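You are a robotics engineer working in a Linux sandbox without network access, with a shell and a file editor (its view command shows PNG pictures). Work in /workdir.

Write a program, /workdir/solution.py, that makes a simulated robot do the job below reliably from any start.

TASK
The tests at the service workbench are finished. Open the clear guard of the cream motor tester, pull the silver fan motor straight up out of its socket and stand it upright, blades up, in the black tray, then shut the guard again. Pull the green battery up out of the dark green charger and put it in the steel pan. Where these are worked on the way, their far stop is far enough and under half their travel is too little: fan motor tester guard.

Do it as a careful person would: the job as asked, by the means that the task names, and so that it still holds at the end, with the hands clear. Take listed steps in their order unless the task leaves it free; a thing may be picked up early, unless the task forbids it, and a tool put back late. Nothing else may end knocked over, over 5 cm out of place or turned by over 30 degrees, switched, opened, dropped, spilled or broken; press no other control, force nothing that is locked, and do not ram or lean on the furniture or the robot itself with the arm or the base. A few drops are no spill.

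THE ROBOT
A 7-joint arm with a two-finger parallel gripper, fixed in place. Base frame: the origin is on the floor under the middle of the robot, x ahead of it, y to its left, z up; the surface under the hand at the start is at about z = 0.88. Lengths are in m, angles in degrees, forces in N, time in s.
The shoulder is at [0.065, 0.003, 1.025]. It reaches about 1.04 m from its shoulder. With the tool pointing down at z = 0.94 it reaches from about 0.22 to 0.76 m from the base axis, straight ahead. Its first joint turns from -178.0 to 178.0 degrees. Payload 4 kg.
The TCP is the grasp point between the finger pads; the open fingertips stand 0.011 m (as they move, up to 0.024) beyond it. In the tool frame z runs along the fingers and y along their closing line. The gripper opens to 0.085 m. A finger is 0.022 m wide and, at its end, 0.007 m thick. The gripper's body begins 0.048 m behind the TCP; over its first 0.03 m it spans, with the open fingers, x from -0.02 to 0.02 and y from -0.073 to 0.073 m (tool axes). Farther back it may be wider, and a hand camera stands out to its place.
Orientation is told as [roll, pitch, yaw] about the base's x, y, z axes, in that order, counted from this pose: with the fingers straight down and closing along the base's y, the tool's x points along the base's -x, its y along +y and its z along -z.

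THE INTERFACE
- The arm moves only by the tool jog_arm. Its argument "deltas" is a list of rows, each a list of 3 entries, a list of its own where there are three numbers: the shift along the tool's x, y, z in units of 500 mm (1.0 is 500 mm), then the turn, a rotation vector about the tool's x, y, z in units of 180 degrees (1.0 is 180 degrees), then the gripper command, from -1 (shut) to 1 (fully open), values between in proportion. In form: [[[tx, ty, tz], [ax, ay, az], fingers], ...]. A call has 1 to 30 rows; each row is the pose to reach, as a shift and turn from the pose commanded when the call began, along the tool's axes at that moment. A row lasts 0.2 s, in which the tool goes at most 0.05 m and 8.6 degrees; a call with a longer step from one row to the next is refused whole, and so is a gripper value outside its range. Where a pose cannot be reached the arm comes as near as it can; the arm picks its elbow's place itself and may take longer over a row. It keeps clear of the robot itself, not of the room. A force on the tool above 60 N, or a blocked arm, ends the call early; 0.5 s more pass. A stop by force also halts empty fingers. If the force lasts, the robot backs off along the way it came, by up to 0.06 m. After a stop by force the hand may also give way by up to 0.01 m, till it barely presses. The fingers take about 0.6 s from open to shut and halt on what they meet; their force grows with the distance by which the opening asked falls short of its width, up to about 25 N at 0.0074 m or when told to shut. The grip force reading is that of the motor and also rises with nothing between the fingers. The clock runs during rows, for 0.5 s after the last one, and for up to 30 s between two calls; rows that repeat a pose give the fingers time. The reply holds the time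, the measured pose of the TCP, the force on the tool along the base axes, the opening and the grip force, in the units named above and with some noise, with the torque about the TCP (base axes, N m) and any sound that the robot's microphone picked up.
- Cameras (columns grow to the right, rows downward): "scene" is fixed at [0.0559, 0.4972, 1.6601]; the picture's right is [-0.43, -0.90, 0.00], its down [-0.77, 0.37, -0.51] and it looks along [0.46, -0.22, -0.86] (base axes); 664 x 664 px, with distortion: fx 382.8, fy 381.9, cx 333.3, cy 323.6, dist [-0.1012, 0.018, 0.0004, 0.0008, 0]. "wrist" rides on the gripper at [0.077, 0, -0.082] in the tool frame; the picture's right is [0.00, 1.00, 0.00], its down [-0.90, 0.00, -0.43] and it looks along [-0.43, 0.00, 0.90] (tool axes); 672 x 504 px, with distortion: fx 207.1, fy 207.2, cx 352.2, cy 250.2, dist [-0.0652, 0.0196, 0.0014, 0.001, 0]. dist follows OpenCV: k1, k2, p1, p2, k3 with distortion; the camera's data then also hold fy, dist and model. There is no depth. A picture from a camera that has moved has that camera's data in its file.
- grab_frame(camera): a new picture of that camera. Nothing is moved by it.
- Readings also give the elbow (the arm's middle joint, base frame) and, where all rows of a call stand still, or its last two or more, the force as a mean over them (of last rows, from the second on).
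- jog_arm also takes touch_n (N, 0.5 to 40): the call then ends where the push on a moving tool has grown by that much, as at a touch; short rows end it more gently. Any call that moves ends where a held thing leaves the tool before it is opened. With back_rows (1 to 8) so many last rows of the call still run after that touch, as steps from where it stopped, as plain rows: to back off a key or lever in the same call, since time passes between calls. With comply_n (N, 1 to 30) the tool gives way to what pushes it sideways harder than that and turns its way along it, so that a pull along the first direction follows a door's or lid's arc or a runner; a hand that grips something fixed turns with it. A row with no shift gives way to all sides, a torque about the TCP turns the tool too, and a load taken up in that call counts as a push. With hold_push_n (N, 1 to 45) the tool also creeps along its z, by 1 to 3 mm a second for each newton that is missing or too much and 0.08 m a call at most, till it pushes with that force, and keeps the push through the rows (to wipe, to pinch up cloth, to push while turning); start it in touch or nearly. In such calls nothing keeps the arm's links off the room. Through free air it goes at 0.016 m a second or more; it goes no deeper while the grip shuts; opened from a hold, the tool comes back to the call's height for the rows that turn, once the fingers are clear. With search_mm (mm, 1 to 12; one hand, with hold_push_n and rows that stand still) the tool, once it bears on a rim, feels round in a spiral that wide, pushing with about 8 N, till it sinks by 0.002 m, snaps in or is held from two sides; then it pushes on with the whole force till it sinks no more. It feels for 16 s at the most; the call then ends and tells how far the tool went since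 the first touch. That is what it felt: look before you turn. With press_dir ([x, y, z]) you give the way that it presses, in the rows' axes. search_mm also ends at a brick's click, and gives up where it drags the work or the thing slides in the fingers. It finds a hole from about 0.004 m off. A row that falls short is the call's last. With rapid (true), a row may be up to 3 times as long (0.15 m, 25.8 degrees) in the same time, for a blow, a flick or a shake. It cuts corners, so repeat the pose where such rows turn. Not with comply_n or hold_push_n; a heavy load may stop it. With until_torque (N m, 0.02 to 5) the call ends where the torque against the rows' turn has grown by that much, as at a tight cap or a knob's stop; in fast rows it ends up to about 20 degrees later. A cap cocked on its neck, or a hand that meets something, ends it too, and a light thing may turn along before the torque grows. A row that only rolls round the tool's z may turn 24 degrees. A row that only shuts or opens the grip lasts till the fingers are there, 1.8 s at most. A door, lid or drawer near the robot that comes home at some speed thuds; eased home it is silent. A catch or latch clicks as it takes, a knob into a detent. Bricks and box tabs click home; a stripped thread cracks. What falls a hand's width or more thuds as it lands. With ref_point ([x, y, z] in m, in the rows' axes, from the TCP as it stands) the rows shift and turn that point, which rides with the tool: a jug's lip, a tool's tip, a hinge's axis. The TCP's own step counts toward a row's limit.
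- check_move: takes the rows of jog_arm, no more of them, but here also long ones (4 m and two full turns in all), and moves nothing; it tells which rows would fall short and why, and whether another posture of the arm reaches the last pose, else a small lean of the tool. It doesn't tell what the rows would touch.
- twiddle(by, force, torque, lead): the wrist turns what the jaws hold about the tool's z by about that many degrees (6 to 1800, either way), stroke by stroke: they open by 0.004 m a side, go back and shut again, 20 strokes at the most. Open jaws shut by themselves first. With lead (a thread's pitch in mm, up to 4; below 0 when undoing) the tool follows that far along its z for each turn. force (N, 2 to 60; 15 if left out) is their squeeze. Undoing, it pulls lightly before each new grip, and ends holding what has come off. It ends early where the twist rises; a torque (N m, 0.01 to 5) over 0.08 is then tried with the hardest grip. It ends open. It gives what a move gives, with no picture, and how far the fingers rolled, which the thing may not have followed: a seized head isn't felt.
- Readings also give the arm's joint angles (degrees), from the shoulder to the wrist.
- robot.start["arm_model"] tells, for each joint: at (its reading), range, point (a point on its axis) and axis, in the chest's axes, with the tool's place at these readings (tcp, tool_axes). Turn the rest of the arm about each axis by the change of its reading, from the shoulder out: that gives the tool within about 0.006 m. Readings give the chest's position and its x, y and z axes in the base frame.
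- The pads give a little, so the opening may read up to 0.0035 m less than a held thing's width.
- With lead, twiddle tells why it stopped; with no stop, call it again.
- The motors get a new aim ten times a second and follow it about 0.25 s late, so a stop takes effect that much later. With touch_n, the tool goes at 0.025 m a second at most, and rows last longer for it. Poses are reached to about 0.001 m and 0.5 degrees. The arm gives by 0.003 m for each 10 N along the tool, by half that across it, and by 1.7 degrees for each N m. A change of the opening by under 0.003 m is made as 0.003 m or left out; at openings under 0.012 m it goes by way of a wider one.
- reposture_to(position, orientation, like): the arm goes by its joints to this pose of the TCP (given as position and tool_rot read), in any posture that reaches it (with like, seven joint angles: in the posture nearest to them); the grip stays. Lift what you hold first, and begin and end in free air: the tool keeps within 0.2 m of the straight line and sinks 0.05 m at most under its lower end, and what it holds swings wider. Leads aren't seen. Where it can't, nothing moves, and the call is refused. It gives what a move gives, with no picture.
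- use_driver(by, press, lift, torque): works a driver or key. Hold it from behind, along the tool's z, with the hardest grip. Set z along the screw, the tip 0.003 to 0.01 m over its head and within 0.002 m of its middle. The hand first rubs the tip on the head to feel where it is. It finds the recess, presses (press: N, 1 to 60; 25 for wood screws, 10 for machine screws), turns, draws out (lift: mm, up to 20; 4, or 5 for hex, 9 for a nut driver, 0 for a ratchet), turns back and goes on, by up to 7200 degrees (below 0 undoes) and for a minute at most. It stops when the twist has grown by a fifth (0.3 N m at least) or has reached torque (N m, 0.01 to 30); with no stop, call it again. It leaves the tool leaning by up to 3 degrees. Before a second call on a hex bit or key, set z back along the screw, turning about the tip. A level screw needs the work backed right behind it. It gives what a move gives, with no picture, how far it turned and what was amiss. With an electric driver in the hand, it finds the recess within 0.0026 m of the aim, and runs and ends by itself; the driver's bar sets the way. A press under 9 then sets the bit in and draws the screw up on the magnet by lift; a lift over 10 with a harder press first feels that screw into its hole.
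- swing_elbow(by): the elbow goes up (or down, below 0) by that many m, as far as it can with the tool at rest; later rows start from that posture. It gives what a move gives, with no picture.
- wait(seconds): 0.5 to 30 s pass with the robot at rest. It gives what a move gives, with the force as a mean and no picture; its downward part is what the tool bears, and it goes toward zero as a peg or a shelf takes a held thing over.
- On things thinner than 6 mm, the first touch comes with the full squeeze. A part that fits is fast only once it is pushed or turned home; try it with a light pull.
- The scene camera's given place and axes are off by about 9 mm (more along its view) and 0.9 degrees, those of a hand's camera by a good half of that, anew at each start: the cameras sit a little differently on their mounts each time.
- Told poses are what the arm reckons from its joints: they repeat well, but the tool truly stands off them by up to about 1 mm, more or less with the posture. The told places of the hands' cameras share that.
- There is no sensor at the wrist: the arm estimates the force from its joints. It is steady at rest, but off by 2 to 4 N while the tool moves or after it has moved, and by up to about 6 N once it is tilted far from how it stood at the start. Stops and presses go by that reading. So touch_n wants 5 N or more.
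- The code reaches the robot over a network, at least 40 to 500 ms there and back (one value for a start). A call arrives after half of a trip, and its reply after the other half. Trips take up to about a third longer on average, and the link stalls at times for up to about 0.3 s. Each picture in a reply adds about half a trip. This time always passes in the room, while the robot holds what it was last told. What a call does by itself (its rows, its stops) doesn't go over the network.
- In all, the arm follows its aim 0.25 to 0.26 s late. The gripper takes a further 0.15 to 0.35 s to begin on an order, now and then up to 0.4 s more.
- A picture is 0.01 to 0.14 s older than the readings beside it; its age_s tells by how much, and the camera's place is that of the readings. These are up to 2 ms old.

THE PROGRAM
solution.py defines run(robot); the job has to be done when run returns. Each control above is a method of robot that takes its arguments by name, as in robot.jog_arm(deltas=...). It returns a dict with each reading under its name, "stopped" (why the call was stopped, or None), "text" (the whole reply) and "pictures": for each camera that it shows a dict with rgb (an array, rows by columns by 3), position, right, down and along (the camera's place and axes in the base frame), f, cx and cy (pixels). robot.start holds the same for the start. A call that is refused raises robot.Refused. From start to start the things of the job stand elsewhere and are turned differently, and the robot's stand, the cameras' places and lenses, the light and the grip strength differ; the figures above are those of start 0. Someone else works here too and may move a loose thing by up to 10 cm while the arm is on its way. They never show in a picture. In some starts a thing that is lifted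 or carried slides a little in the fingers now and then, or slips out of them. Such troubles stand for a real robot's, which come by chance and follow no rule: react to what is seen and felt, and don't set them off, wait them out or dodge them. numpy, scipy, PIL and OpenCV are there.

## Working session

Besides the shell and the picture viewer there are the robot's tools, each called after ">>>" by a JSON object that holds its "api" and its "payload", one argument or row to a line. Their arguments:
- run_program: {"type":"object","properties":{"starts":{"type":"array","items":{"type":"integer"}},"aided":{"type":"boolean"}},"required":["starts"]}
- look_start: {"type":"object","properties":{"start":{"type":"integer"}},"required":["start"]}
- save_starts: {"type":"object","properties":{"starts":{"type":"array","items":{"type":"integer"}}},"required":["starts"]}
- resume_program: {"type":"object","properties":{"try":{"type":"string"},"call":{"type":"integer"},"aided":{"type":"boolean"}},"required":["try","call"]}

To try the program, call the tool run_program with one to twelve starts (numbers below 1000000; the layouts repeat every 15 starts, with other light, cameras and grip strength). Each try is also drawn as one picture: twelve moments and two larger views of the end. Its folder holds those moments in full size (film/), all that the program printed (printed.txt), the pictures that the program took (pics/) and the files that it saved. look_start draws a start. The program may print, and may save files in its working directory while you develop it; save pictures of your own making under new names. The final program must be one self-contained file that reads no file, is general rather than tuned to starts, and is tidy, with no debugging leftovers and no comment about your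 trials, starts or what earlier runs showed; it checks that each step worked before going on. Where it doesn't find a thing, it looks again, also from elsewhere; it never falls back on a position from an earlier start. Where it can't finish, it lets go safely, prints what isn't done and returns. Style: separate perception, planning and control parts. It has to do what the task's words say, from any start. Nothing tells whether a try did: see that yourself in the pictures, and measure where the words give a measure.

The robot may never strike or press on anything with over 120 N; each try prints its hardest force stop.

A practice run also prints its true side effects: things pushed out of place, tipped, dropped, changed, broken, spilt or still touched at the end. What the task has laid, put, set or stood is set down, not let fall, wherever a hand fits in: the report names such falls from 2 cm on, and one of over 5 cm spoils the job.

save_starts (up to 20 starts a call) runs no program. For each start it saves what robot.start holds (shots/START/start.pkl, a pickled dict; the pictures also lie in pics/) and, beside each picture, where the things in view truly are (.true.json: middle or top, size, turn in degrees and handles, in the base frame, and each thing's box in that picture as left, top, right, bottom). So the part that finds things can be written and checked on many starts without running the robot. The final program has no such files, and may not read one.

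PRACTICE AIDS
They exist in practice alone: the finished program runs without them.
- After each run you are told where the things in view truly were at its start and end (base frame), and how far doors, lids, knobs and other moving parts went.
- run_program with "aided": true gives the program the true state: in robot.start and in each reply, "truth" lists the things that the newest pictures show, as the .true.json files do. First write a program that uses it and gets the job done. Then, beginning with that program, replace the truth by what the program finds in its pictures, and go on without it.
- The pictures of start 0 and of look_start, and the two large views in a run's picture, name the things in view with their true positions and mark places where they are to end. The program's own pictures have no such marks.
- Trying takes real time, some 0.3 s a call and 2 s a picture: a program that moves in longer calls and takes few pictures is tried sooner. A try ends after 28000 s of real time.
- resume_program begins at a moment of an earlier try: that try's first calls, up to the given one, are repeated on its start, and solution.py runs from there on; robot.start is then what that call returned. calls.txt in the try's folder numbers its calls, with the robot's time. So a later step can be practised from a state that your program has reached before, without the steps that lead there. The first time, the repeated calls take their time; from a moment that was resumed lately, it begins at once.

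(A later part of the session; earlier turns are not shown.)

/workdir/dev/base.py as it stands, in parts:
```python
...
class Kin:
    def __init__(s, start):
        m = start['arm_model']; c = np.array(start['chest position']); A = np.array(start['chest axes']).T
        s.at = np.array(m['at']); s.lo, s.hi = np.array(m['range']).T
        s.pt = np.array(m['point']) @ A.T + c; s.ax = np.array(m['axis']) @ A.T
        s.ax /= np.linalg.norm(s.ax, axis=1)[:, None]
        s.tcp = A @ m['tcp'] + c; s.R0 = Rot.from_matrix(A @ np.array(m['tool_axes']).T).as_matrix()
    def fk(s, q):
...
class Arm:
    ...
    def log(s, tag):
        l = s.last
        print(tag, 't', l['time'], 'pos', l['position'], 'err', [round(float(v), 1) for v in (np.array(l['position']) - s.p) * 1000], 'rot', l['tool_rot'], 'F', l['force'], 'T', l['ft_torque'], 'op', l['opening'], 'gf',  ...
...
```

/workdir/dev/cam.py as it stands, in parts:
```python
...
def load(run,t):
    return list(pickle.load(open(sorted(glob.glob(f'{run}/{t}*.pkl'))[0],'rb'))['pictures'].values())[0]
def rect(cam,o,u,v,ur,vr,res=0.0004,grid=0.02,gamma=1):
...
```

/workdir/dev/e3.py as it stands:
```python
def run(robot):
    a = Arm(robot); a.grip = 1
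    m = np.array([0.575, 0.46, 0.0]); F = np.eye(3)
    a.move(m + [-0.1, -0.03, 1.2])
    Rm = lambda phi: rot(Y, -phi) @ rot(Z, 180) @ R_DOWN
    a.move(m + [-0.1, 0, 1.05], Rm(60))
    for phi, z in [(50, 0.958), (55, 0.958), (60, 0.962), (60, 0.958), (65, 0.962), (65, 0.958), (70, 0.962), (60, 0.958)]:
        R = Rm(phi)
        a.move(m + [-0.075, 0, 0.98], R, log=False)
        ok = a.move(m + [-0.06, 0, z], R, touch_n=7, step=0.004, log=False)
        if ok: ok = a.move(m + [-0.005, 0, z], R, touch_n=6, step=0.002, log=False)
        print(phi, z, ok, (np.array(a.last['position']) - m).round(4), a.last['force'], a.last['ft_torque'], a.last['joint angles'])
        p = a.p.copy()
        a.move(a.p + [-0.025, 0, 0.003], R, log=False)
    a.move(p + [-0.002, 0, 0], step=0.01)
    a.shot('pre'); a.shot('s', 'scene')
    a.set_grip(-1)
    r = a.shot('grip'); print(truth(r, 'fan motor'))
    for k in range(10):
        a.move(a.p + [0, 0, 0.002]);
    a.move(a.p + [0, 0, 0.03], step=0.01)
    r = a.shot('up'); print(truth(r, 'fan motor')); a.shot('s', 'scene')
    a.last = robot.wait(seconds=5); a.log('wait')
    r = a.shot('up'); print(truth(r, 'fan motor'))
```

```bash
mkdir -p /workdir/src; cd /workdir; cat > src/p0_common.py <<'E'
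"""Clear the service workbench: fan motor into the black tray, battery into the steel pan.

Parts: geometry and the things' dimensions, perception, planning, control, and the job.
Lengths are in m and angles in degrees.
"""
import itertools
from dataclasses import dataclass

import cv2
import numpy as np
from scipy import ndimage
from scipy.spatial.transform import Rotation

# ======================================================================================
# Geometry and the dimensions of the things
# ======================================================================================

X, Y, Z = np.eye(3)
BENCH_Z = 0.88

# The tester's frame lies on the bench under the socket, with x from its front to its back.
DECK_Z = 0.05
HINGE = np.array([0.106, 0.0, 0.100])
HANDLE = np.array([-0.136, 0.0, 0.112])
HANDLE_THICKNESS = 0.011
GUARD_OPEN = 95.0

MOTOR_SIZE = np.array([0.074, 0.074, 0.050])
FAN_RADIUS = 0.064
FAN_Z = 0.066
BATTERY_SIZE = np.array([0.076, 0.048, 0.050])
BAY_Z = 0.035
TRAY_SIZE = np.array([0.160, 0.114, 0.041])
PAN_SIZE = np.array([0.240, 0.160, 0.055])
FLOOR_Z = 0.004


class Unfinished(Exception):
    """A step of the job cannot be completed."""


def rot(axis, angle):
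    return Rotation.from_rotvec(np.radians(angle) * axis).as_matrix()


def wrap(angle, period=360.0):
    return (angle + period / 2) % period - period / 2


@dataclass
class Frame:
    """A position with three axes (the columns of R), in the robot's base frame."""
    p: np.ndarray
    R: np.ndarray

    @staticmethod
    def upright(x, y, z, yaw):
        return Frame(np.array([x, y, z], float), rot(Z, yaw))

    @property
    def yaw(self):
        return float(np.degrees(np.arctan2(self.R[1, 0], self.R[0, 0])))

    def at(self, local):
        return self.p + np.asarray(local) @ self.R.T

    def local(self, points):
        return (np.asarray(points) - self.p) @ self.R

    def __matmul__(self, other):
        return Frame(self.at(other.p), self.R @ other.R)

    def inverse(self):
        return Frame(-self.p @ self.R, self.R.T)

    def shifted(self, shift):
        return Frame(self.p + shift, self.R)

    def backed(self, distance):
        """The same frame, drawn back along its own z."""
        return self.shifted(-distance * self.R[:, 2])

    def turn_to(self, other):
        """The rotation vector, in this frame's axes and in degrees, that leads to other."""
        return Rotation.from_matrix(self.R.T @ other.R).as_rotvec(degrees=True)

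    def towards(self, other, part):
        turn = Rotation.from_rotvec(part * self.turn_to(other), degrees=True).as_matrix()
        return Frame(self.p + part * (other.p - self.p), self.R @ turn)


def swung(tester, angle):
    """The frame that rides with the guard; it is the tester's own when the guard is shut."""
    return tester @ Frame(HINGE - rot(Y, angle) @ HINGE, rot(Y, angle))


E
cat > src/p2_planning.py <<'E'
# ======================================================================================
# Planning
# ======================================================================================

FINGERS_DOWN = np.diag([1.0, -1.0, -1.0])
MAST = np.array([-0.055, 0.165])

# Balls (x, y, z, radius) in the tool frame that cover the hand, its cameras and its fingers.
HAND_BALLS = np.array(
    [[0, 0, -z, 0.047] for z in (0.16, 0.21, 0.26)]
    + [[0, 0, -0.115, 0.042], [-0.050, 0, -0.115, 0.020], [0.088, 0, -0.092, 0.024]]
    + [[0.066, y, -0.150, 0.024] for y in (-0.03, 0.03)]
    + [[0, y, -0.075, 0.018] for y in (-0.056, 0, 0.056)])
FINGER_BALLS = np.array([[0, side * y, z, 0.016] for side in (-1, 0, 1)
                         for y, z in ((0.042, 0.008), (0.050, -0.020), (0.060, -0.045))])
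LINK_RADIUS = 0.06


def leaning(heading, lean, roll=0.0):
    """Tool axes with the fingers leaning from straight down towards heading, camera on top."""
    return rot(Z, heading) @ rot(Y, -lean) @ FINGERS_DOWN @ rot(Z, roll)


class Kinematics:
    """The arm's kinematics, for many postures at once."""

    def __init__(self, start):
        model = start["arm_model"]
        chest = Frame(np.array(start["chest position"]), np.array(start["chest axes"]).T)
        self.rest = np.array(model["at"])
        self.low, self.high = np.array(model["range"]).T
        self.points = chest.at(model["point"])
        axes = np.array(model["axis"]) @ chest.R.T
        self.axes = axes / np.linalg.norm(axes, axis=1, keepdims=True)
        self.skew = np.cross(np.eye(3), self.axes[:, None])
        self.tcp = chest.at(model["tcp"])
        self.tool_axes = Rotation.from_matrix(chest.R @ np.array(model["tool_axes"]).T).as_matrix()

    def forward(self, q):
        """The tool's position and axes, and the joints' points and axes."""
        angle = np.radians(q - self.rest)[..., None, None]
        turns = np.eye(3) + np.sin(angle) * self.skew + (1 - np.cos(angle)) * (self.skew @ self.skew)
        R, t = np.broadcast_to(np.eye(3), (len(q), 3, 3)), np.zeros((len(q), 3))
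        points, axes = np.empty((2, len(q), 7, 3))
        for i in range(7):
            points[:, i], axes[:, i] = R @ self.points[i] + t, R @ self.axes[i]
            R = R @ turns[:, i]
            t = points[:, i] - R @ self.points[i]
        return R @ self.tcp + t, R @ self.tool_axes, points, axes

    def pose(self, q):
        p, R = self.forward(q[None])[:2]
        return Frame(p[0], R[0])

    def solve(self, q, p, R, rounds, mobility=1.0):
        """Move by least joint motion, as the arm does. Gives postures, misses and agility."""
        for _ in range(rounds):
            tcp, tool, points, axes = self.forward(q)
            turn = Rotation.from_matrix(R @ tool.transpose(0, 2, 1)).as_rotvec()
            error = np.concatenate([p - tcp, 0.3 * turn], axis=1)
            miss = np.linalg.norm(error, axis=1)
            error *= (0.12 / np.maximum(miss, 0.12))[:, None]
            JT = np.concatenate([np.cross(axes, tcp[:, None] - points), 0.3 * axes], axis=2) * mobility
            JJT = JT.transpose(0, 2, 1) @ JT
            q = q + np.degrees(JT @ np.linalg.solve(JJT + 2e-4 * np.eye(6), error[..., None]))[..., 0]
        return q, miss, np.sqrt(np.abs(np.linalg.eigvalsh(JJT)[:, 0]))

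    def postures(self, poses, swivels=(-40.0, 0.0, 40.0)):
        """Elbow-up postures that reach the poses, with the index of the pose for each."""
        index = np.repeat(np.arange(len(poses)), len(swivels))
        p, R = np.array([f.p for f in poses])[index], np.array([f.R for f in poses])[index]
        wrist = p - 0.3 * R[:, :, 2] - self.points[0]
        q = np.tile([0.0, 20.0, 0.0, 90.0, 0.0, 60.0, 0.0], (len(p), 1))
        q[:, 2] = np.tile(swivels, len(poses))
        q[:, 0] = np.degrees(np.arctan2(wrist[:, 1], wrist[:, 0])) + 0.8 * q[:, 2]
        q, miss, _ = self.solve(q, p, R, 30, mobility=np.array([1, 1, 0, 1, 1, 1, 1])[:, None])
        flipped = q * [1, 1, 1, 1, 1, -1, 1] + [0, 0, 0, 0, 180, 0, 180]
        q, index = wrap(np.vstack([q, flipped])), np.tile(index, 2)
        good = (np.tile(miss, 2) < 0.002) & (self.joint_room(q) > 0)
        return q[good], index[good]

    def joint_room(self, q):
        return np.minimum(q - self.low, self.high - q).min(axis=1)


@dataclass
class Box:
    frame: Frame
    half: np.ndarray

    @staticmethod
    def within(frame, low, high):
        low, high = np.array(low), np.array(high)
        return Box(Frame(frame.at((low + high) / 2), frame.R), (high - low) / 2)

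    @staticmethod
    def standing(frame, size):
        return Box.within(frame, size * [-0.5, -0.5, 0], size * [0.5, 0.5, 1])

    def distance(self, points):
        outside = np.abs(self.frame.local(points)) - self.half
        return np.linalg.norm(np.maximum(outside, 0), axis=-1) + np.minimum(outside.max(axis=-1), 0)


@dataclass
class Option:
    """One way to do a step: tool poses to pass, and how much less it is liked than the best."""
    poses: list
    cost: float = 0.0
    detail: object = None


class Planner:
    """Chooses postures and ways that keep clear of joint limits, singularities and obstacles."""

    def __init__(self, start):
        self.kinematics = Kinematics(start)
        self.scene_camera = np.array(start["pictures"]["scene"]["position"])
        self.random = np.random.default_rng(0)

    def clearance(self, q, obstacles, balls):
        """The least gap between the arm with these tool balls and the obstacles or the robot."""
        tcp, tool, joints, _ = self.kinematics.forward(q)
        parts = np.array([0.35, 0.7, 1.0])[:, None]
        links = [joints[:, [a]] + parts * (joints[:, [b]] - joints[:, [a]]) for a, b in ((1, 3), (3, 5))]
        centres = np.concatenate(links + [tcp[:, None] + balls[:, :3] @ tool.transpose(0, 2, 1)], axis=1)
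        radii = np.concatenate([np.full(6, LINK_RADIUS), balls[:, 3]])
        gap = np.minimum(centres[..., 2] - BENCH_Z, np.linalg.norm(centres[..., :2] - MAST, axis=-1) - 0.035)
        gap = np.minimum(gap, np.linalg.norm(centres - self.scene_camera, axis=-1) - 0.08)
        for obstacle in obstacles:
            gap = np.minimum(gap, obstacle.distance(centres))
        hand = centres[:, 5:]
        column = hand - joints[:, [1]]
        column[..., 2] = np.maximum(column[..., 2], 0)
        own = np.minimum(np.linalg.norm(column, axis=-1),
                         np.linalg.norm(hand[:, :, None] - links[0][:, None, :2], axis=-1).min(axis=2))
        gap[:, 5:] = np.minimum(gap[:, 5:], own - 0.07)
        return (gap - radii).min(axis=1)

    def choose(self, options, obstacles, now, stay=False):
        """The best option and the posture to begin it in; with stay, that is the present one."""
        if stay:
            q, index = np.tile(now, (len(options), 1)), np.arange(len(options))
        else:
            q, index = self.kinematics.postures([option.poses[0] for option in options])
        if not len(q):
            raise Unfinished("it is out of reach")
        p = np.array([[f.p for f in option.poses] for option in options])[index]
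        R = np.array([[f.R for f in option.poses] for option in options])[index]
        first, safety = q, np.ones(len(q))
        for k in range(p.shape[1]):
            q, miss, agility = self.kinematics.solve(q, p[:, k], R[:, k], 5)
            safety = np.minimum.reduce([
                safety, (0.004 - miss) / 0.002, (self.kinematics.joint_room(q) - 3) / 15,
                (agility - 0.015) / 0.045, self.clearance(q, obstacles, HAND_BALLS) / 0.025])
        cost = np.array([option.cost for option in options])[index]
        cost += np.abs(first - now).max(axis=1) / 1500 + np.abs(first[:, 2]) / 800
        best = np.argmax(np.where(safety > 0, np.sqrt(np.abs(safety)) - cost, -np.inf))
        self.safety = safety[best]
        if safety[best] <= 0:
            raise Unfinished("there is no clear way for the arm")
        return options[index[best]], first[best]

    def route(self, now, goal, obstacles):
        """Postures to pass on a clear way through joint space from now to goal."""
        balls = np.vstack([HAND_BALLS, FINGER_BALLS])
        parts = np.linspace(0, 1, 16)[:, None]
        wanted = np.minimum(self.clearance(np.array([now, goal]), obstacles, balls) - 0.005, 0.05)
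        spread = np.linspace(0, 1, 160)[:, None] * [50, 45, 40, 45, 50, 60, 60]
        for _ in range(5):
            via = (now + goal) / 2 + spread * self.random.normal(size=spread.shape)
            via = np.clip(via, self.kinematics.low + 5, self.kinematics.high - 5)
            lack = np.zeros(len(via))
            for end, room in zip((now, goal), wanted):
                way = end + parts * (via[:, None] - end)
                gap = self.clearance(way.reshape(-1, 7), obstacles, balls).reshape(len(via), -1)
                lack = np.maximum(lack, (np.minimum(room + 0.15 * parts.T, 0.05) - gap).max(axis=1))
            if (lack <= 0).any():
                length = np.linalg.norm(via - now, axis=1) + np.linalg.norm(via - goal, axis=1)
                return [via[np.argmin(np.where(lack <= 0, length, np.inf))], goal]
        raise Unfinished("there is no clear way for the arm")

    def hops(self, now, goal):
        """Split a straight way in joint space until the tool runs nearly straight in each part."""
        tcp = self.kinematics.forward(np.linspace(now, goal, 9))[0]
        off = tcp - np.linspace(tcp[0], tcp[-1], 9)
        if np.linalg.norm(off, axis=1).max() < 0.08 and tcp[:, 2].min() > tcp[[0, -1], 2].min() - 0.02:
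            return [goal]
        middle = (now + goal) / 2
        return self.hops(now, middle) + self.hops(middle, goal)


def line(start, end, count):
    return [start.towards(end, k / count) for k in range(1, count + 1)]


def tester_obstacles(tester, guard_angle):
    guard = swung(tester, guard_angle)
    return [Box.within(tester, [-0.208, -0.128, 0], [0.128, 0.128, DECK_Z]),
            Box.within(tester, [-0.19, -0.115, 0], [-0.15, -0.02, DECK_Z + 0.012]),
            Box.within(guard, [-0.105, -0.105, DECK_Z], [0.105, 0.105, 0.156]),
            Box.within(guard, [-0.142, -0.056, 0.106], [-0.105, 0.056, 0.118])]


def handle_pose(tester, angle, style):
    """The tool's pose for holding the handle bar; the bar rolls between the pads on the arc."""
    lean_shut, lean_open, skew, roll = style
    lean = lean_shut + (lean_open - lean_shut) * angle / GUARD_OPEN
    R = tester.R @ rot(Y, -lean) @ rot(X, skew) @ FINGERS_DOWN @ rot(Z, roll)
    return Frame(swung(tester, angle).at(HANDLE), R).backed(0.003)


def guard_options(tester, start, end):
    """Ways to take the handle at one angle of the guard and swing it to another."""
    options = []
    for style in itertools.product((35, 50, 60), (45, 55), (-25, -12, 0, 12, 25), (-90, 90)):
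        arc = [handle_pose(tester, angle, style) for angle in np.linspace(start, end, 9)]
        cost = abs(style[0] - 50) / 300 + abs(style[1] - 45) / 200 + abs(style[2]) / 500
        options.append(Option([arc[0].backed(0.09)] + arc + [arc[-1].backed(0.09)], cost, style))
    return options


def carry(start, end, long_way, timing):
    """Poses of a carried thing: it goes straight and turns about the vertical only."""
    turn = wrap(end.yaw - start.yaw)
    turn -= long_way * np.sign(turn) * 360
    parts = np.linspace(0, 1, 13)[1:]
    return [Frame(start.p + part * (end.p - start.p), rot(Z, turn * part ** timing) @ start.R) for part in parts]


E
cat > src/p3_control.py <<'E'
# ======================================================================================
# Control
# ======================================================================================

FULL_OPENING = 0.085
READING_ZERO = np.diag([-1.0, 1.0, -1.0])


class Arm:
    """Sends tool poses to the robot and keeps track of what is commanded."""

    def __init__(self, robot):
        self.robot = robot
        self.width = FULL_OPENING
        self._take(robot.start)

    def _take(self, reply, commanded=None):
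        self.reply = reply
        turn = Rotation.from_euler("xyz", reply["tool_rot"], degrees=True).as_matrix()
        self.pose = Frame(np.array(reply["position"]), turn @ READING_ZERO)
        self.commanded = commanded or self.pose
        self.joints = np.array(reply["joint angles"])
        self.opening = reply["opening"]
        self.force = np.array(reply.get("mean force", reply["force"]))

    def _send(self, poses, bound=False, **manner):
        """Run one row for each pose. True if the last one was reached without a stop."""
        base, fingers = self.commanded, 2 * self.width / FULL_OPENING - 1
        rows = [[(base.local(f.p) / 0.5).tolist(), (base.turn_to(f) / 180).tolist(), fingers] for f in poses]
        reply = self.robot.jog_arm(deltas=rows, **manner)
        done = not reply["stopped"] and "out of reach" not in reply["text"]
        self._take(reply, poses[-1] if done and bound else None)
        return done

    def follow(self, poses, step=0.03, bound=False, **manner):
        """Pass through the poses, easing in and out. bound: the hand holds a fixed thing."""
        way = [self.commanded] + list(poses)
        legs = [max(np.linalg.norm(b.p - a.p) / step, np.linalg.norm(a.turn_to(b)) / 7, 1e-6)
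                for a, b in zip(way, way[1:])]
        marks = np.concatenate([[0], np.cumsum(legs)])
        speeds = np.ones(int(np.ceil(marks[-1])) + 1)
        speeds[[0, -1]] = 0.5
        places = np.interp(np.cumsum(speeds) / speeds.sum() * marks[-1], marks, np.arange(len(way)))
        leg = np.minimum(places.astype(int), len(legs) - 1)
        rows = [way[k].towards(way[k + 1], place - k) for k, place in zip(leg, places)]
        calls = np.array_split(np.arange(len(rows)), int(np.ceil(len(rows) / 30)))
        return all(self._send([rows[i] for i in call], bound, **manner) for call in calls)

    def feel(self, pose, force=7.0):
        """Creep to the pose. True if something was touched on the way."""
        return not self.follow([pose], step=0.004, touch_n=force)

    def set_fingers(self, width, bound=False):
        self.width = width
        self._send([self.commanded], bound)

    def reposture(self, pose, joints):
        angles = Rotation.from_matrix(pose.R @ READING_ZERO).as_euler("xyz", degrees=True)
        self._take(self.robot.reposture_to(position=pose.p.tolist(), orientation=angles.tolist(),
                                           like=joints.tolist()))
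        return not self.reply["stopped"]

    def rest(self):
        self._take(self.robot.wait(seconds=0.5))


E
cat > dev/layouts.py <<'E'
import json,pickle,numpy as np
def layout(s):
    d=pickle.load(open(f'/workdir/shots/{s}/start.pkl','rb'));T={}
    for c in ('wrist','scene'):
        for t in json.load(open(f'/workdir/shots/{s}/pics/000_{c}.true.json'))['things']: T[t['name']]=t
    return d,frames(T)
def frames(T):
    o={}
    if 'fan motor tester guard' in T:
        g=T['fan motor tester guard'];a=g['axis'];yaw=np.degrees(np.arctan2(-a[0],a[1]));c,s=np.cos(np.radians(yaw)),np.sin(np.radians(yaw))
        o['tester']=(g['pivot'][0]-.106*c,g['pivot'][1]-.106*s,.88,yaw)
    for n,k in (('tray','tray'),('red pan','pan')):
        if n in T:o[k]=(*T[n]['top'][:2],.88,T[n]['yaw'])
    for n,k in (('tool battery','battery'),('fan motor','motor')):
        if n in T:o[k]=(*T[n]['centre'][:2],T[n]['foot_top_z'][0],T[n]['yaw']+90)
    return o
E
cat > dev/plantest.py <<'E'
import sys,time;sys.path.insert(0,'/workdir/dev')
from layouts import *
exec(''.join(open(f'/workdir/src/{f}').read() for f in ('p0_common.py','p2_planning.py')))
np.set_printoptions(precision=0,suppress=True,linewidth=200)
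for s in range(15):
    d,L=layout(s);pl=Planner(d);T=Frame.upright(*L['tester']);tray=Frame.upright(*L['tray']);pan=Frame.upright(*L['pan'])
    now=np.array(d['joint angles']);t0=time.time()
    obs=tester_obstacles(T,0)[:2]+[Box.standing(tray,TRAY_SIZE),Box.standing(pan,PAN_SIZE)]
    o,q=pl.choose(guard_options(T,0,95),obs,now);print(s,o.detail,q,'%.2f %.1fs'%(pl.safety,time.time()-t0),end=' ')
    r=pl.route(now,q,obs+tester_obstacles(T,0));print(len(pl.hops(now,r[0])+pl.hops(*r)),'%.1f'%np.abs(r[0]-(now+q)/2).max(),'%.1fs'%(time.time()-t0))
    grasp=Frame(np.array([-.03,0,.033]),leaning(0,60));m=T@Frame.upright(0,0,.05,0);up=m.shifted(.04*Z)
    obs=tester_obstacles(T,95)+[Box.standing(pan,PAN_SIZE)]
    res=[]
    for side in (0,90,180,270):
        opts=[]
        for dy,lw,tm in itertools.product((-12,0,12),(0,1),(.5,1,2)):
            e=tray@Frame.upright(0,0,FLOOR_Z,side+dy);hv=Frame(np.r_[e.p[:2],up.p[2]],e.R)
            edge=np.array([.037,0,0]);fin=e@Frame(edge-rot(Y,10)@edge,rot(Y,10))
            ps=[(m@grasp).backed(.1),m@grasp,up@grasp]+[f@grasp for f in carry(up,hv,lw,tm)]+[fin.shifted(.04*Z)@grasp,fin@grasp,(fin@grasp).backed(.08)]
            opts.append(Option(ps,abs(dy)/200+lw*.1+abs(np.log(tm))*.02,(side,dy,lw,tm)))
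        try:
            o,q=pl.choose(opts,obs,now);print('    ',o.detail,'%.2f'%pl.safety,q,'heading rel tester %.0f'%wrap(tray.yaw+side-T.yaw))
        except Unfinished as e: pass
E
python3 dev/plantest.py
```

```text
0 (50, 55, 12, 90) [  80.   23.    0.   99. -117.  -52.  -23.] 0.85 0.2s 4 17.0 0.3s
     (90, 0, 0, 1) 0.82 [ 53.  47. -40.  84. -89. -84.  60.] heading rel tester 0
     (180, 12, 0, 0.5) 0.35 [  76.   40.    0.   85. -109.  -62.   64.] heading rel tester 90
     (270, -12, 0, 0.5) 0.68 [ 53.  47. -40.  84. -89. -84.  60.] heading rel tester -180
1 (50, 45, 12, -90) [ -7.  10.   0. 118.  67.  52. -32.] 1.00 0.2s 3 81.9 0.5s
     (0, -12, 1, 1) 0.07 [ -13.   28.    0.  109. -103.  -60.   50.] heading rel tester -167
     (90, 12, 0, 1) 0.28 [  15.   32.   40.  110.   63.   42. -121.] heading rel tester -77
     (180, -12, 0, 1) 0.82 [ -13.   28.    0.  109.   77.   60. -130.] heading rel tester 13
     (270, 12, 0, 0.5) 0.54 [ -13.   28.    0.  109. -103.  -60.   50.] heading rel tester 103
2 (50, 45, 12, -90) [ -7.  10.   0. 118.  67.  52. -32.] 1.00 0.2s 2 0.0 0.3s
     (0, -12, 1, 1) 0.06 [  15.   32.   40.  110. -117.  -42.   59.] heading rel tester -164
     (90, 12, 0, 1) 0.73 [ -13.   28.    0.  109. -103.  -60.   50.] heading rel tester -74
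     (270, 12, 0, 0.5) 0.53 [ -13.   28.    0.  109. -103.  -60.   50.] heading rel tester 106
3 (50, 55, 12, -90) [ 78.  18.   0. 107.  66.  49. -26.] 1.00 0.2s 2 0.0 0.4s
     (0, 0, 0, 0.5) 0.78 [  74.   35.    0.   96. -105.  -60.   58.] heading rel tester 99
     (270, 12, 0, 1) 0.82 [  74.   35.    0.   96. -105.  -60.   58.] heading rel tester 9
4 (50, 45, 12, -90) [ -6.  16.   0. 110.  65.  53. -30.] 1.00 0.2s 2 0.0 0.3s
     (0, 12, 0, 0.5) 0.64 [ -11.   33.    0.  100. -107.  -62.   55.] heading rel tester 104
     (180, 12, 0, 1) 0.71 [  15.   37.   40.  101.   54.   44. -114.] heading rel tester -76
     (270, -12, 0, 1) 0.67 [ -11.   33.    0.  100. -107.  -62.   55.] heading rel tester 14
5 (50, 45, 12, -90) [ 86.  17.   0. 109.  64.  55. -30.] 1.00 0.2s 4 47.3 0.3s
     (0, 12, 0, 0.5) 0.48 [  80.   33.    0.   98. -108.  -64.   55.] heading rel tester 102
     (90, -12, 1, 1) 0.07 [ 55.  40. -40.  97. -93. -85.  51.] heading rel tester -168
     (270, 0, 0, 1) 0.82 [  55.   40.  -40.   97.   87.   85. -129.] heading rel tester 12
6 (50, 45, 0, -90) [ 38.   9.   0. 118.  59.  62. -27.] 1.00 0.2s 2 1.0 0.3s
     (0, 12, 0, 1) 0.26 [  28.   20.    0.  123.   84.   56. -137.] heading rel tester -134
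     (90, -12, 0, 1) 0.73 [ 28.  20.   0. 123. -96. -56.  43.] heading rel tester -44
     (270, 0, 0, 0.5) 0.37 [ 28.  20.   0. 123. -96. -56.  43.] heading rel tester 136
7 (50, 45, 12, -90) [ 85.  11.   0. 117.  66.  53. -32.] 1.00 0.2s 3 59.8 0.4s
     (0, -12, 0, 1) 0.07 [  79.   28.    0.  108. -105.  -61.   51.] heading rel tester -173
     (180, 0, 0, 1) 0.82 [  52.   35.  -40.  107.   86.   82. -133.] heading rel tester 7
     (270, 12, 0, 0.5) 0.40 [  79.   28.    0.  108. -105.  -61.   51.] heading rel tester 97
8 (50, 45, 12, -90) [ 86.  17.   0. 109.  64.  55. -30.] 1.00 0.2s 2 11.7 0.3s
     (180, 0, 0, 1) 0.82 [ 55.  40. -40.  97. -93. -85.  51.] heading rel tester 11
     (270, 0, 0, 0.5) 0.74 [ 55.  40. -40.  97. -93. -85.  51.] heading rel tester 101
9 (50, 45, 12, -90) [ -7.  10.   0. 118.  67.  52. -32.] 1.00 0.2s 2 0.0 0.3s
     (0, 12, 0, 0.5) 0.64 [-40.  34. -40. 108. -93. -80.  47.] heading rel tester 83
     (270, 0, 0, 1) 0.82 [ -13.   28.    0.  109. -103.  -60.   50.] heading rel tester -7
10 (50, 45, 12, 90) [  86.   17.    0.  109. -116.  -55.  -30.] 1.00 0.2s 4 33.2 0.3s
     (90, 12, 0, 1) 0.82 [ 55.  40. -40.  97. -93. -85.  51.] heading rel tester -8
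     (270, -12, 0, 1) 0.07 [  80.   33.    0.   98. -108.  -64.   55.] heading rel tester 172
11 (50, 45, 12, -90) [ 86.  17.   0. 109.  64.  55. -30.] 1.00 0.2s 2 35.3 0.3s
     (90, 0, 0, 1) 0.82 [  55.   40.  -40.   97.   87.   85. -129.] heading rel tester 4
     (180, 12, 0, 0.5) 0.82 [ 55.  40. -40.  97. -93. -85.  51.] heading rel tester 94
12 (50, 45, 0, -90) [ -5.  13.   0. 112.  58.  64. -26.] 1.00 0.2s 3 61.2 0.3s
     (0, 12, 0, 0.5) 0.38 [-44.  29. -40. 117. -93. -77.  43.] heading rel tester 91
     (270, 0, 0, 1) 0.82 [ -15.   23.    0.  118.   80.   58. -134.] heading rel tester 1
13 (50, 55, 12, -90) [ 78.  18.   0. 107.  66.  49. -26.] 1.00 0.2s 4 47.5 0.3s
     (0, 0, 0, 1) 0.82 [  50.   41.  -40.   95.   90.   81. -125.] heading rel tester 7
     (90, 12, 0, 0.5) 0.82 [ 50.  41. -40.  95. -90. -81.  55.] heading rel tester 97
     (180, -12, 0, 2) 0.03 [  74.   35.    0.   96. -105.  -60.   58.] heading rel tester -173
14 (50, 45, 0, -90) [ 86.  14.   0. 111.  57.  66. -27.] 1.00 0.2s 2 16.5 0.3s
     (90, 0, 0, 0.5) 0.77 [  77.   24.    0.  117.   79.   60. -134.] heading rel tester -74
     (270, 12, 0, 0.5) 0.31 [ 48.  30. -40. 116. -94. -78.  43.] heading rel tester 106
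```

```bash
cd /workdir && ls -la . src dev runs && cat src/p0_common.py
```

```text
.:
total 40
drwxr-xr-x  8 agent agent 4096 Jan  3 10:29 .
drwxr-xr-x 22 root  root  4096 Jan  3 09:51 ..
drwxr-xr-x  2 agent agent 4096 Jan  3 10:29 dev
drwxr-xr-x  2 agent agent 4096 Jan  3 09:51 pics
drwxr-xr-x  9 agent agent 4096 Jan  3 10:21 runs
drwxr-xr-x 17 agent agent 4096 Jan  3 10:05 shots
-rw-r--r--  1 agent agent 6936 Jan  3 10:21 solution.py
drwxr-xr-x  2 agent agent 4096 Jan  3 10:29 src
drwxr-xr-x  3 agent agent 4096 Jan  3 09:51 start0

dev:
total 17528
drwxr-xr-x 2 agent agent    4096 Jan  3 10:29 .
drwxr-xr-x 8 agent agent    4096 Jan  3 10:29 ..
-rw-r--r-- 1 agent agent    4841 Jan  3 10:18 base.py
-rw-r--r-- 1 agent agent 2322763 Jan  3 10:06 c1.png
-rw-r--r-- 1 agent agent 1817379 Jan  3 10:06 c2.png
-rw-r--r-- 1 agent agent    2024 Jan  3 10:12 cam.py
-rw-r--r-- 1 agent agent     712 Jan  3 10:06 crop.py
-rw-r--r-- 1 agent agent    1430 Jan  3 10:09 e1.py
-rw-r--r-- 1 agent agent    1378 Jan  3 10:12 e2.py
-rw-r--r-- 1 agent agent    1229 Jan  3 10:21 e3.py
-rw-r--r-- 1 agent agent     958 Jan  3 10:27 iktest.py
-rw-r--r-- 1 agent agent     820 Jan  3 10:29 layouts.py
-rw-r--r-- 1 agent agent 3669691 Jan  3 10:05 m1.png
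-rw-r--r-- 1 agent agent 3660360 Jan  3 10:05 m2.png
-rw-r--r-- 1 agent agent 1784170 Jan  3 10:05 m3.png
-rw-r--r-- 1 agent agent 2677877 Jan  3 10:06 m4.png
-rw-r--r-- 1 agent agent     866 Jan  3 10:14 model3.py
-rw-r--r-- 1 agent agent     408 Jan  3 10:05 mont.py
-rw-r--r-- 1 agent agent    1670 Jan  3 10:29 plantest.py
-rw-r--r-- 1 agent agent     656 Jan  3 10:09 show.py
-rw-r--r-- 1 agent agent     795 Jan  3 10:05 summ.py
-rw-r--r-- 1 agent agent   26777 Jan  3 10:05 summ.txt
-rw-r--r-- 1 agent agent 1910298 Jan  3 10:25 v.png

runs:
total 36
drwxr-xr-x 9 agent agent 4096 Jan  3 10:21 .
drwxr-xr-x 8 agent agent 4096 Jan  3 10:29 ..
drwxr-xr-x 4 agent agent 4096 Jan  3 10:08 002_start14
drwxr-xr-x 4 agent agent 4096 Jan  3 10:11 003_start14
drwxr-xr-x 4 agent agent 4096 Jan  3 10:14 004_start3
drwxr-xr-x 4 agent agent 4096 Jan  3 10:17 005_start3
drwxr-xr-x 4 agent agent 4096 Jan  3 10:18 006_start3
drwxr-xr-x 4 agent agent 4096 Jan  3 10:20 007_start3
drwxr-xr-x 4 agent agent 4096 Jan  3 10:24 008_start3

src:
total 28
drwxr-xr-x 2 agent agent  4096 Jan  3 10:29 .
drwxr-xr-x 8 agent agent  4096 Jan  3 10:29 ..
-rw-r--r-- 1 agent agent  2880 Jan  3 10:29 p0_common.py
-rw-r--r-- 1 agent agent 11493 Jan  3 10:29 p2_planning.py
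-rw-r--r-- 1 agent agent  3073 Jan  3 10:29 p3_control.py
"""Clear the service workbench: fan motor into the black tray, battery into the steel pan.

Parts: geometry and the things' dimensions, perception, planning, control, and the job.
Lengths are in m and angles in degrees.
"""
import itertools
from dataclasses import dataclass

import cv2
import numpy as np
from scipy import ndimage
from scipy.spatial.transform import Rotation

# ======================================================================================
# Geometry and the dimensions of the things
# ======================================================================================

X, Y, Z = np.eye(3)
BENCH_Z = 0.88

# The tester's frame lies on the bench under the socket, with x from its front to its back.
DECK_Z = 0.05
HINGE = np.array([0.106, 0.0, 0.100])
HANDLE = np.array([-0.136, 0.0, 0.112])
HANDLE_THICKNESS = 0.011
GUARD_OPEN = 95.0

MOTOR_SIZE = np.array([0.074, 0.074, 0.050])
FAN_RADIUS = 0.064
FAN_Z = 0.066
BATTERY_SIZE = np.array([0.076, 0.048, 0.050])
BAY_Z = 0.035
TRAY_SIZE = np.array([0.160, 0.114, 0.041])
PAN_SIZE = np.array([0.240, 0.160, 0.055])
FLOOR_Z = 0.004


class Unfinished(Exception):
    """A step of the job cannot be completed."""


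def rot(axis, angle):
    return Rotation.from_rotvec(np.radians(angle) * axis).as_matrix()


def wrap(angle, period=360.0):
    return (angle + period / 2) % period - period / 2


@dataclass
class Frame:
    """A position with three axes (the columns of R), in the robot's base frame."""
    p: np.ndarray
    R: np.ndarray

    @staticmethod
    def upright(x, y, z, yaw):
        return Frame(np.array([x, y, z], float), rot(Z, yaw))

    @property
    def yaw(self):
        return float(np.degrees(np.arctan2(self.R[1, 0], self.R[0, 0])))

    def at(self, local):
        return self.p + np.asarray(local) @ self.R.T

    def local(self, points):
        return (np.asarray(points) - self.p) @ self.R

    def __matmul__(self, other):
        return Frame(self.at(other.p), self.R @ other.R)

    def inverse(self):
        return Frame(-self.p @ self.R, self.R.T)

    def shifted(self, shift):
        return Frame(self.p + shift, self.R)

    def backed(self, distance):
        """The same frame, drawn back along its own z."""
        return self.shifted(-distance * self.R[:, 2])

    def turn_to(self, other):
        """The rotation vector, in this frame's axes and in degrees, that leads to other."""
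        return Rotation.from_matrix(self.R.T @ other.R).as_rotvec(degrees=True)

    def towards(self, other, part):
        turn = Rotation.from_rotvec(part * self.turn_to(other), degrees=True).as_matrix()
        return Frame(self.p + part * (other.p - self.p), self.R @ turn)


def swung(tester, angle):
    """The frame that rides with the guard; it is the tester's own when the guard is shut."""
    return tester @ Frame(HINGE - rot(Y, angle) @ HINGE, rot(Y, angle))
```

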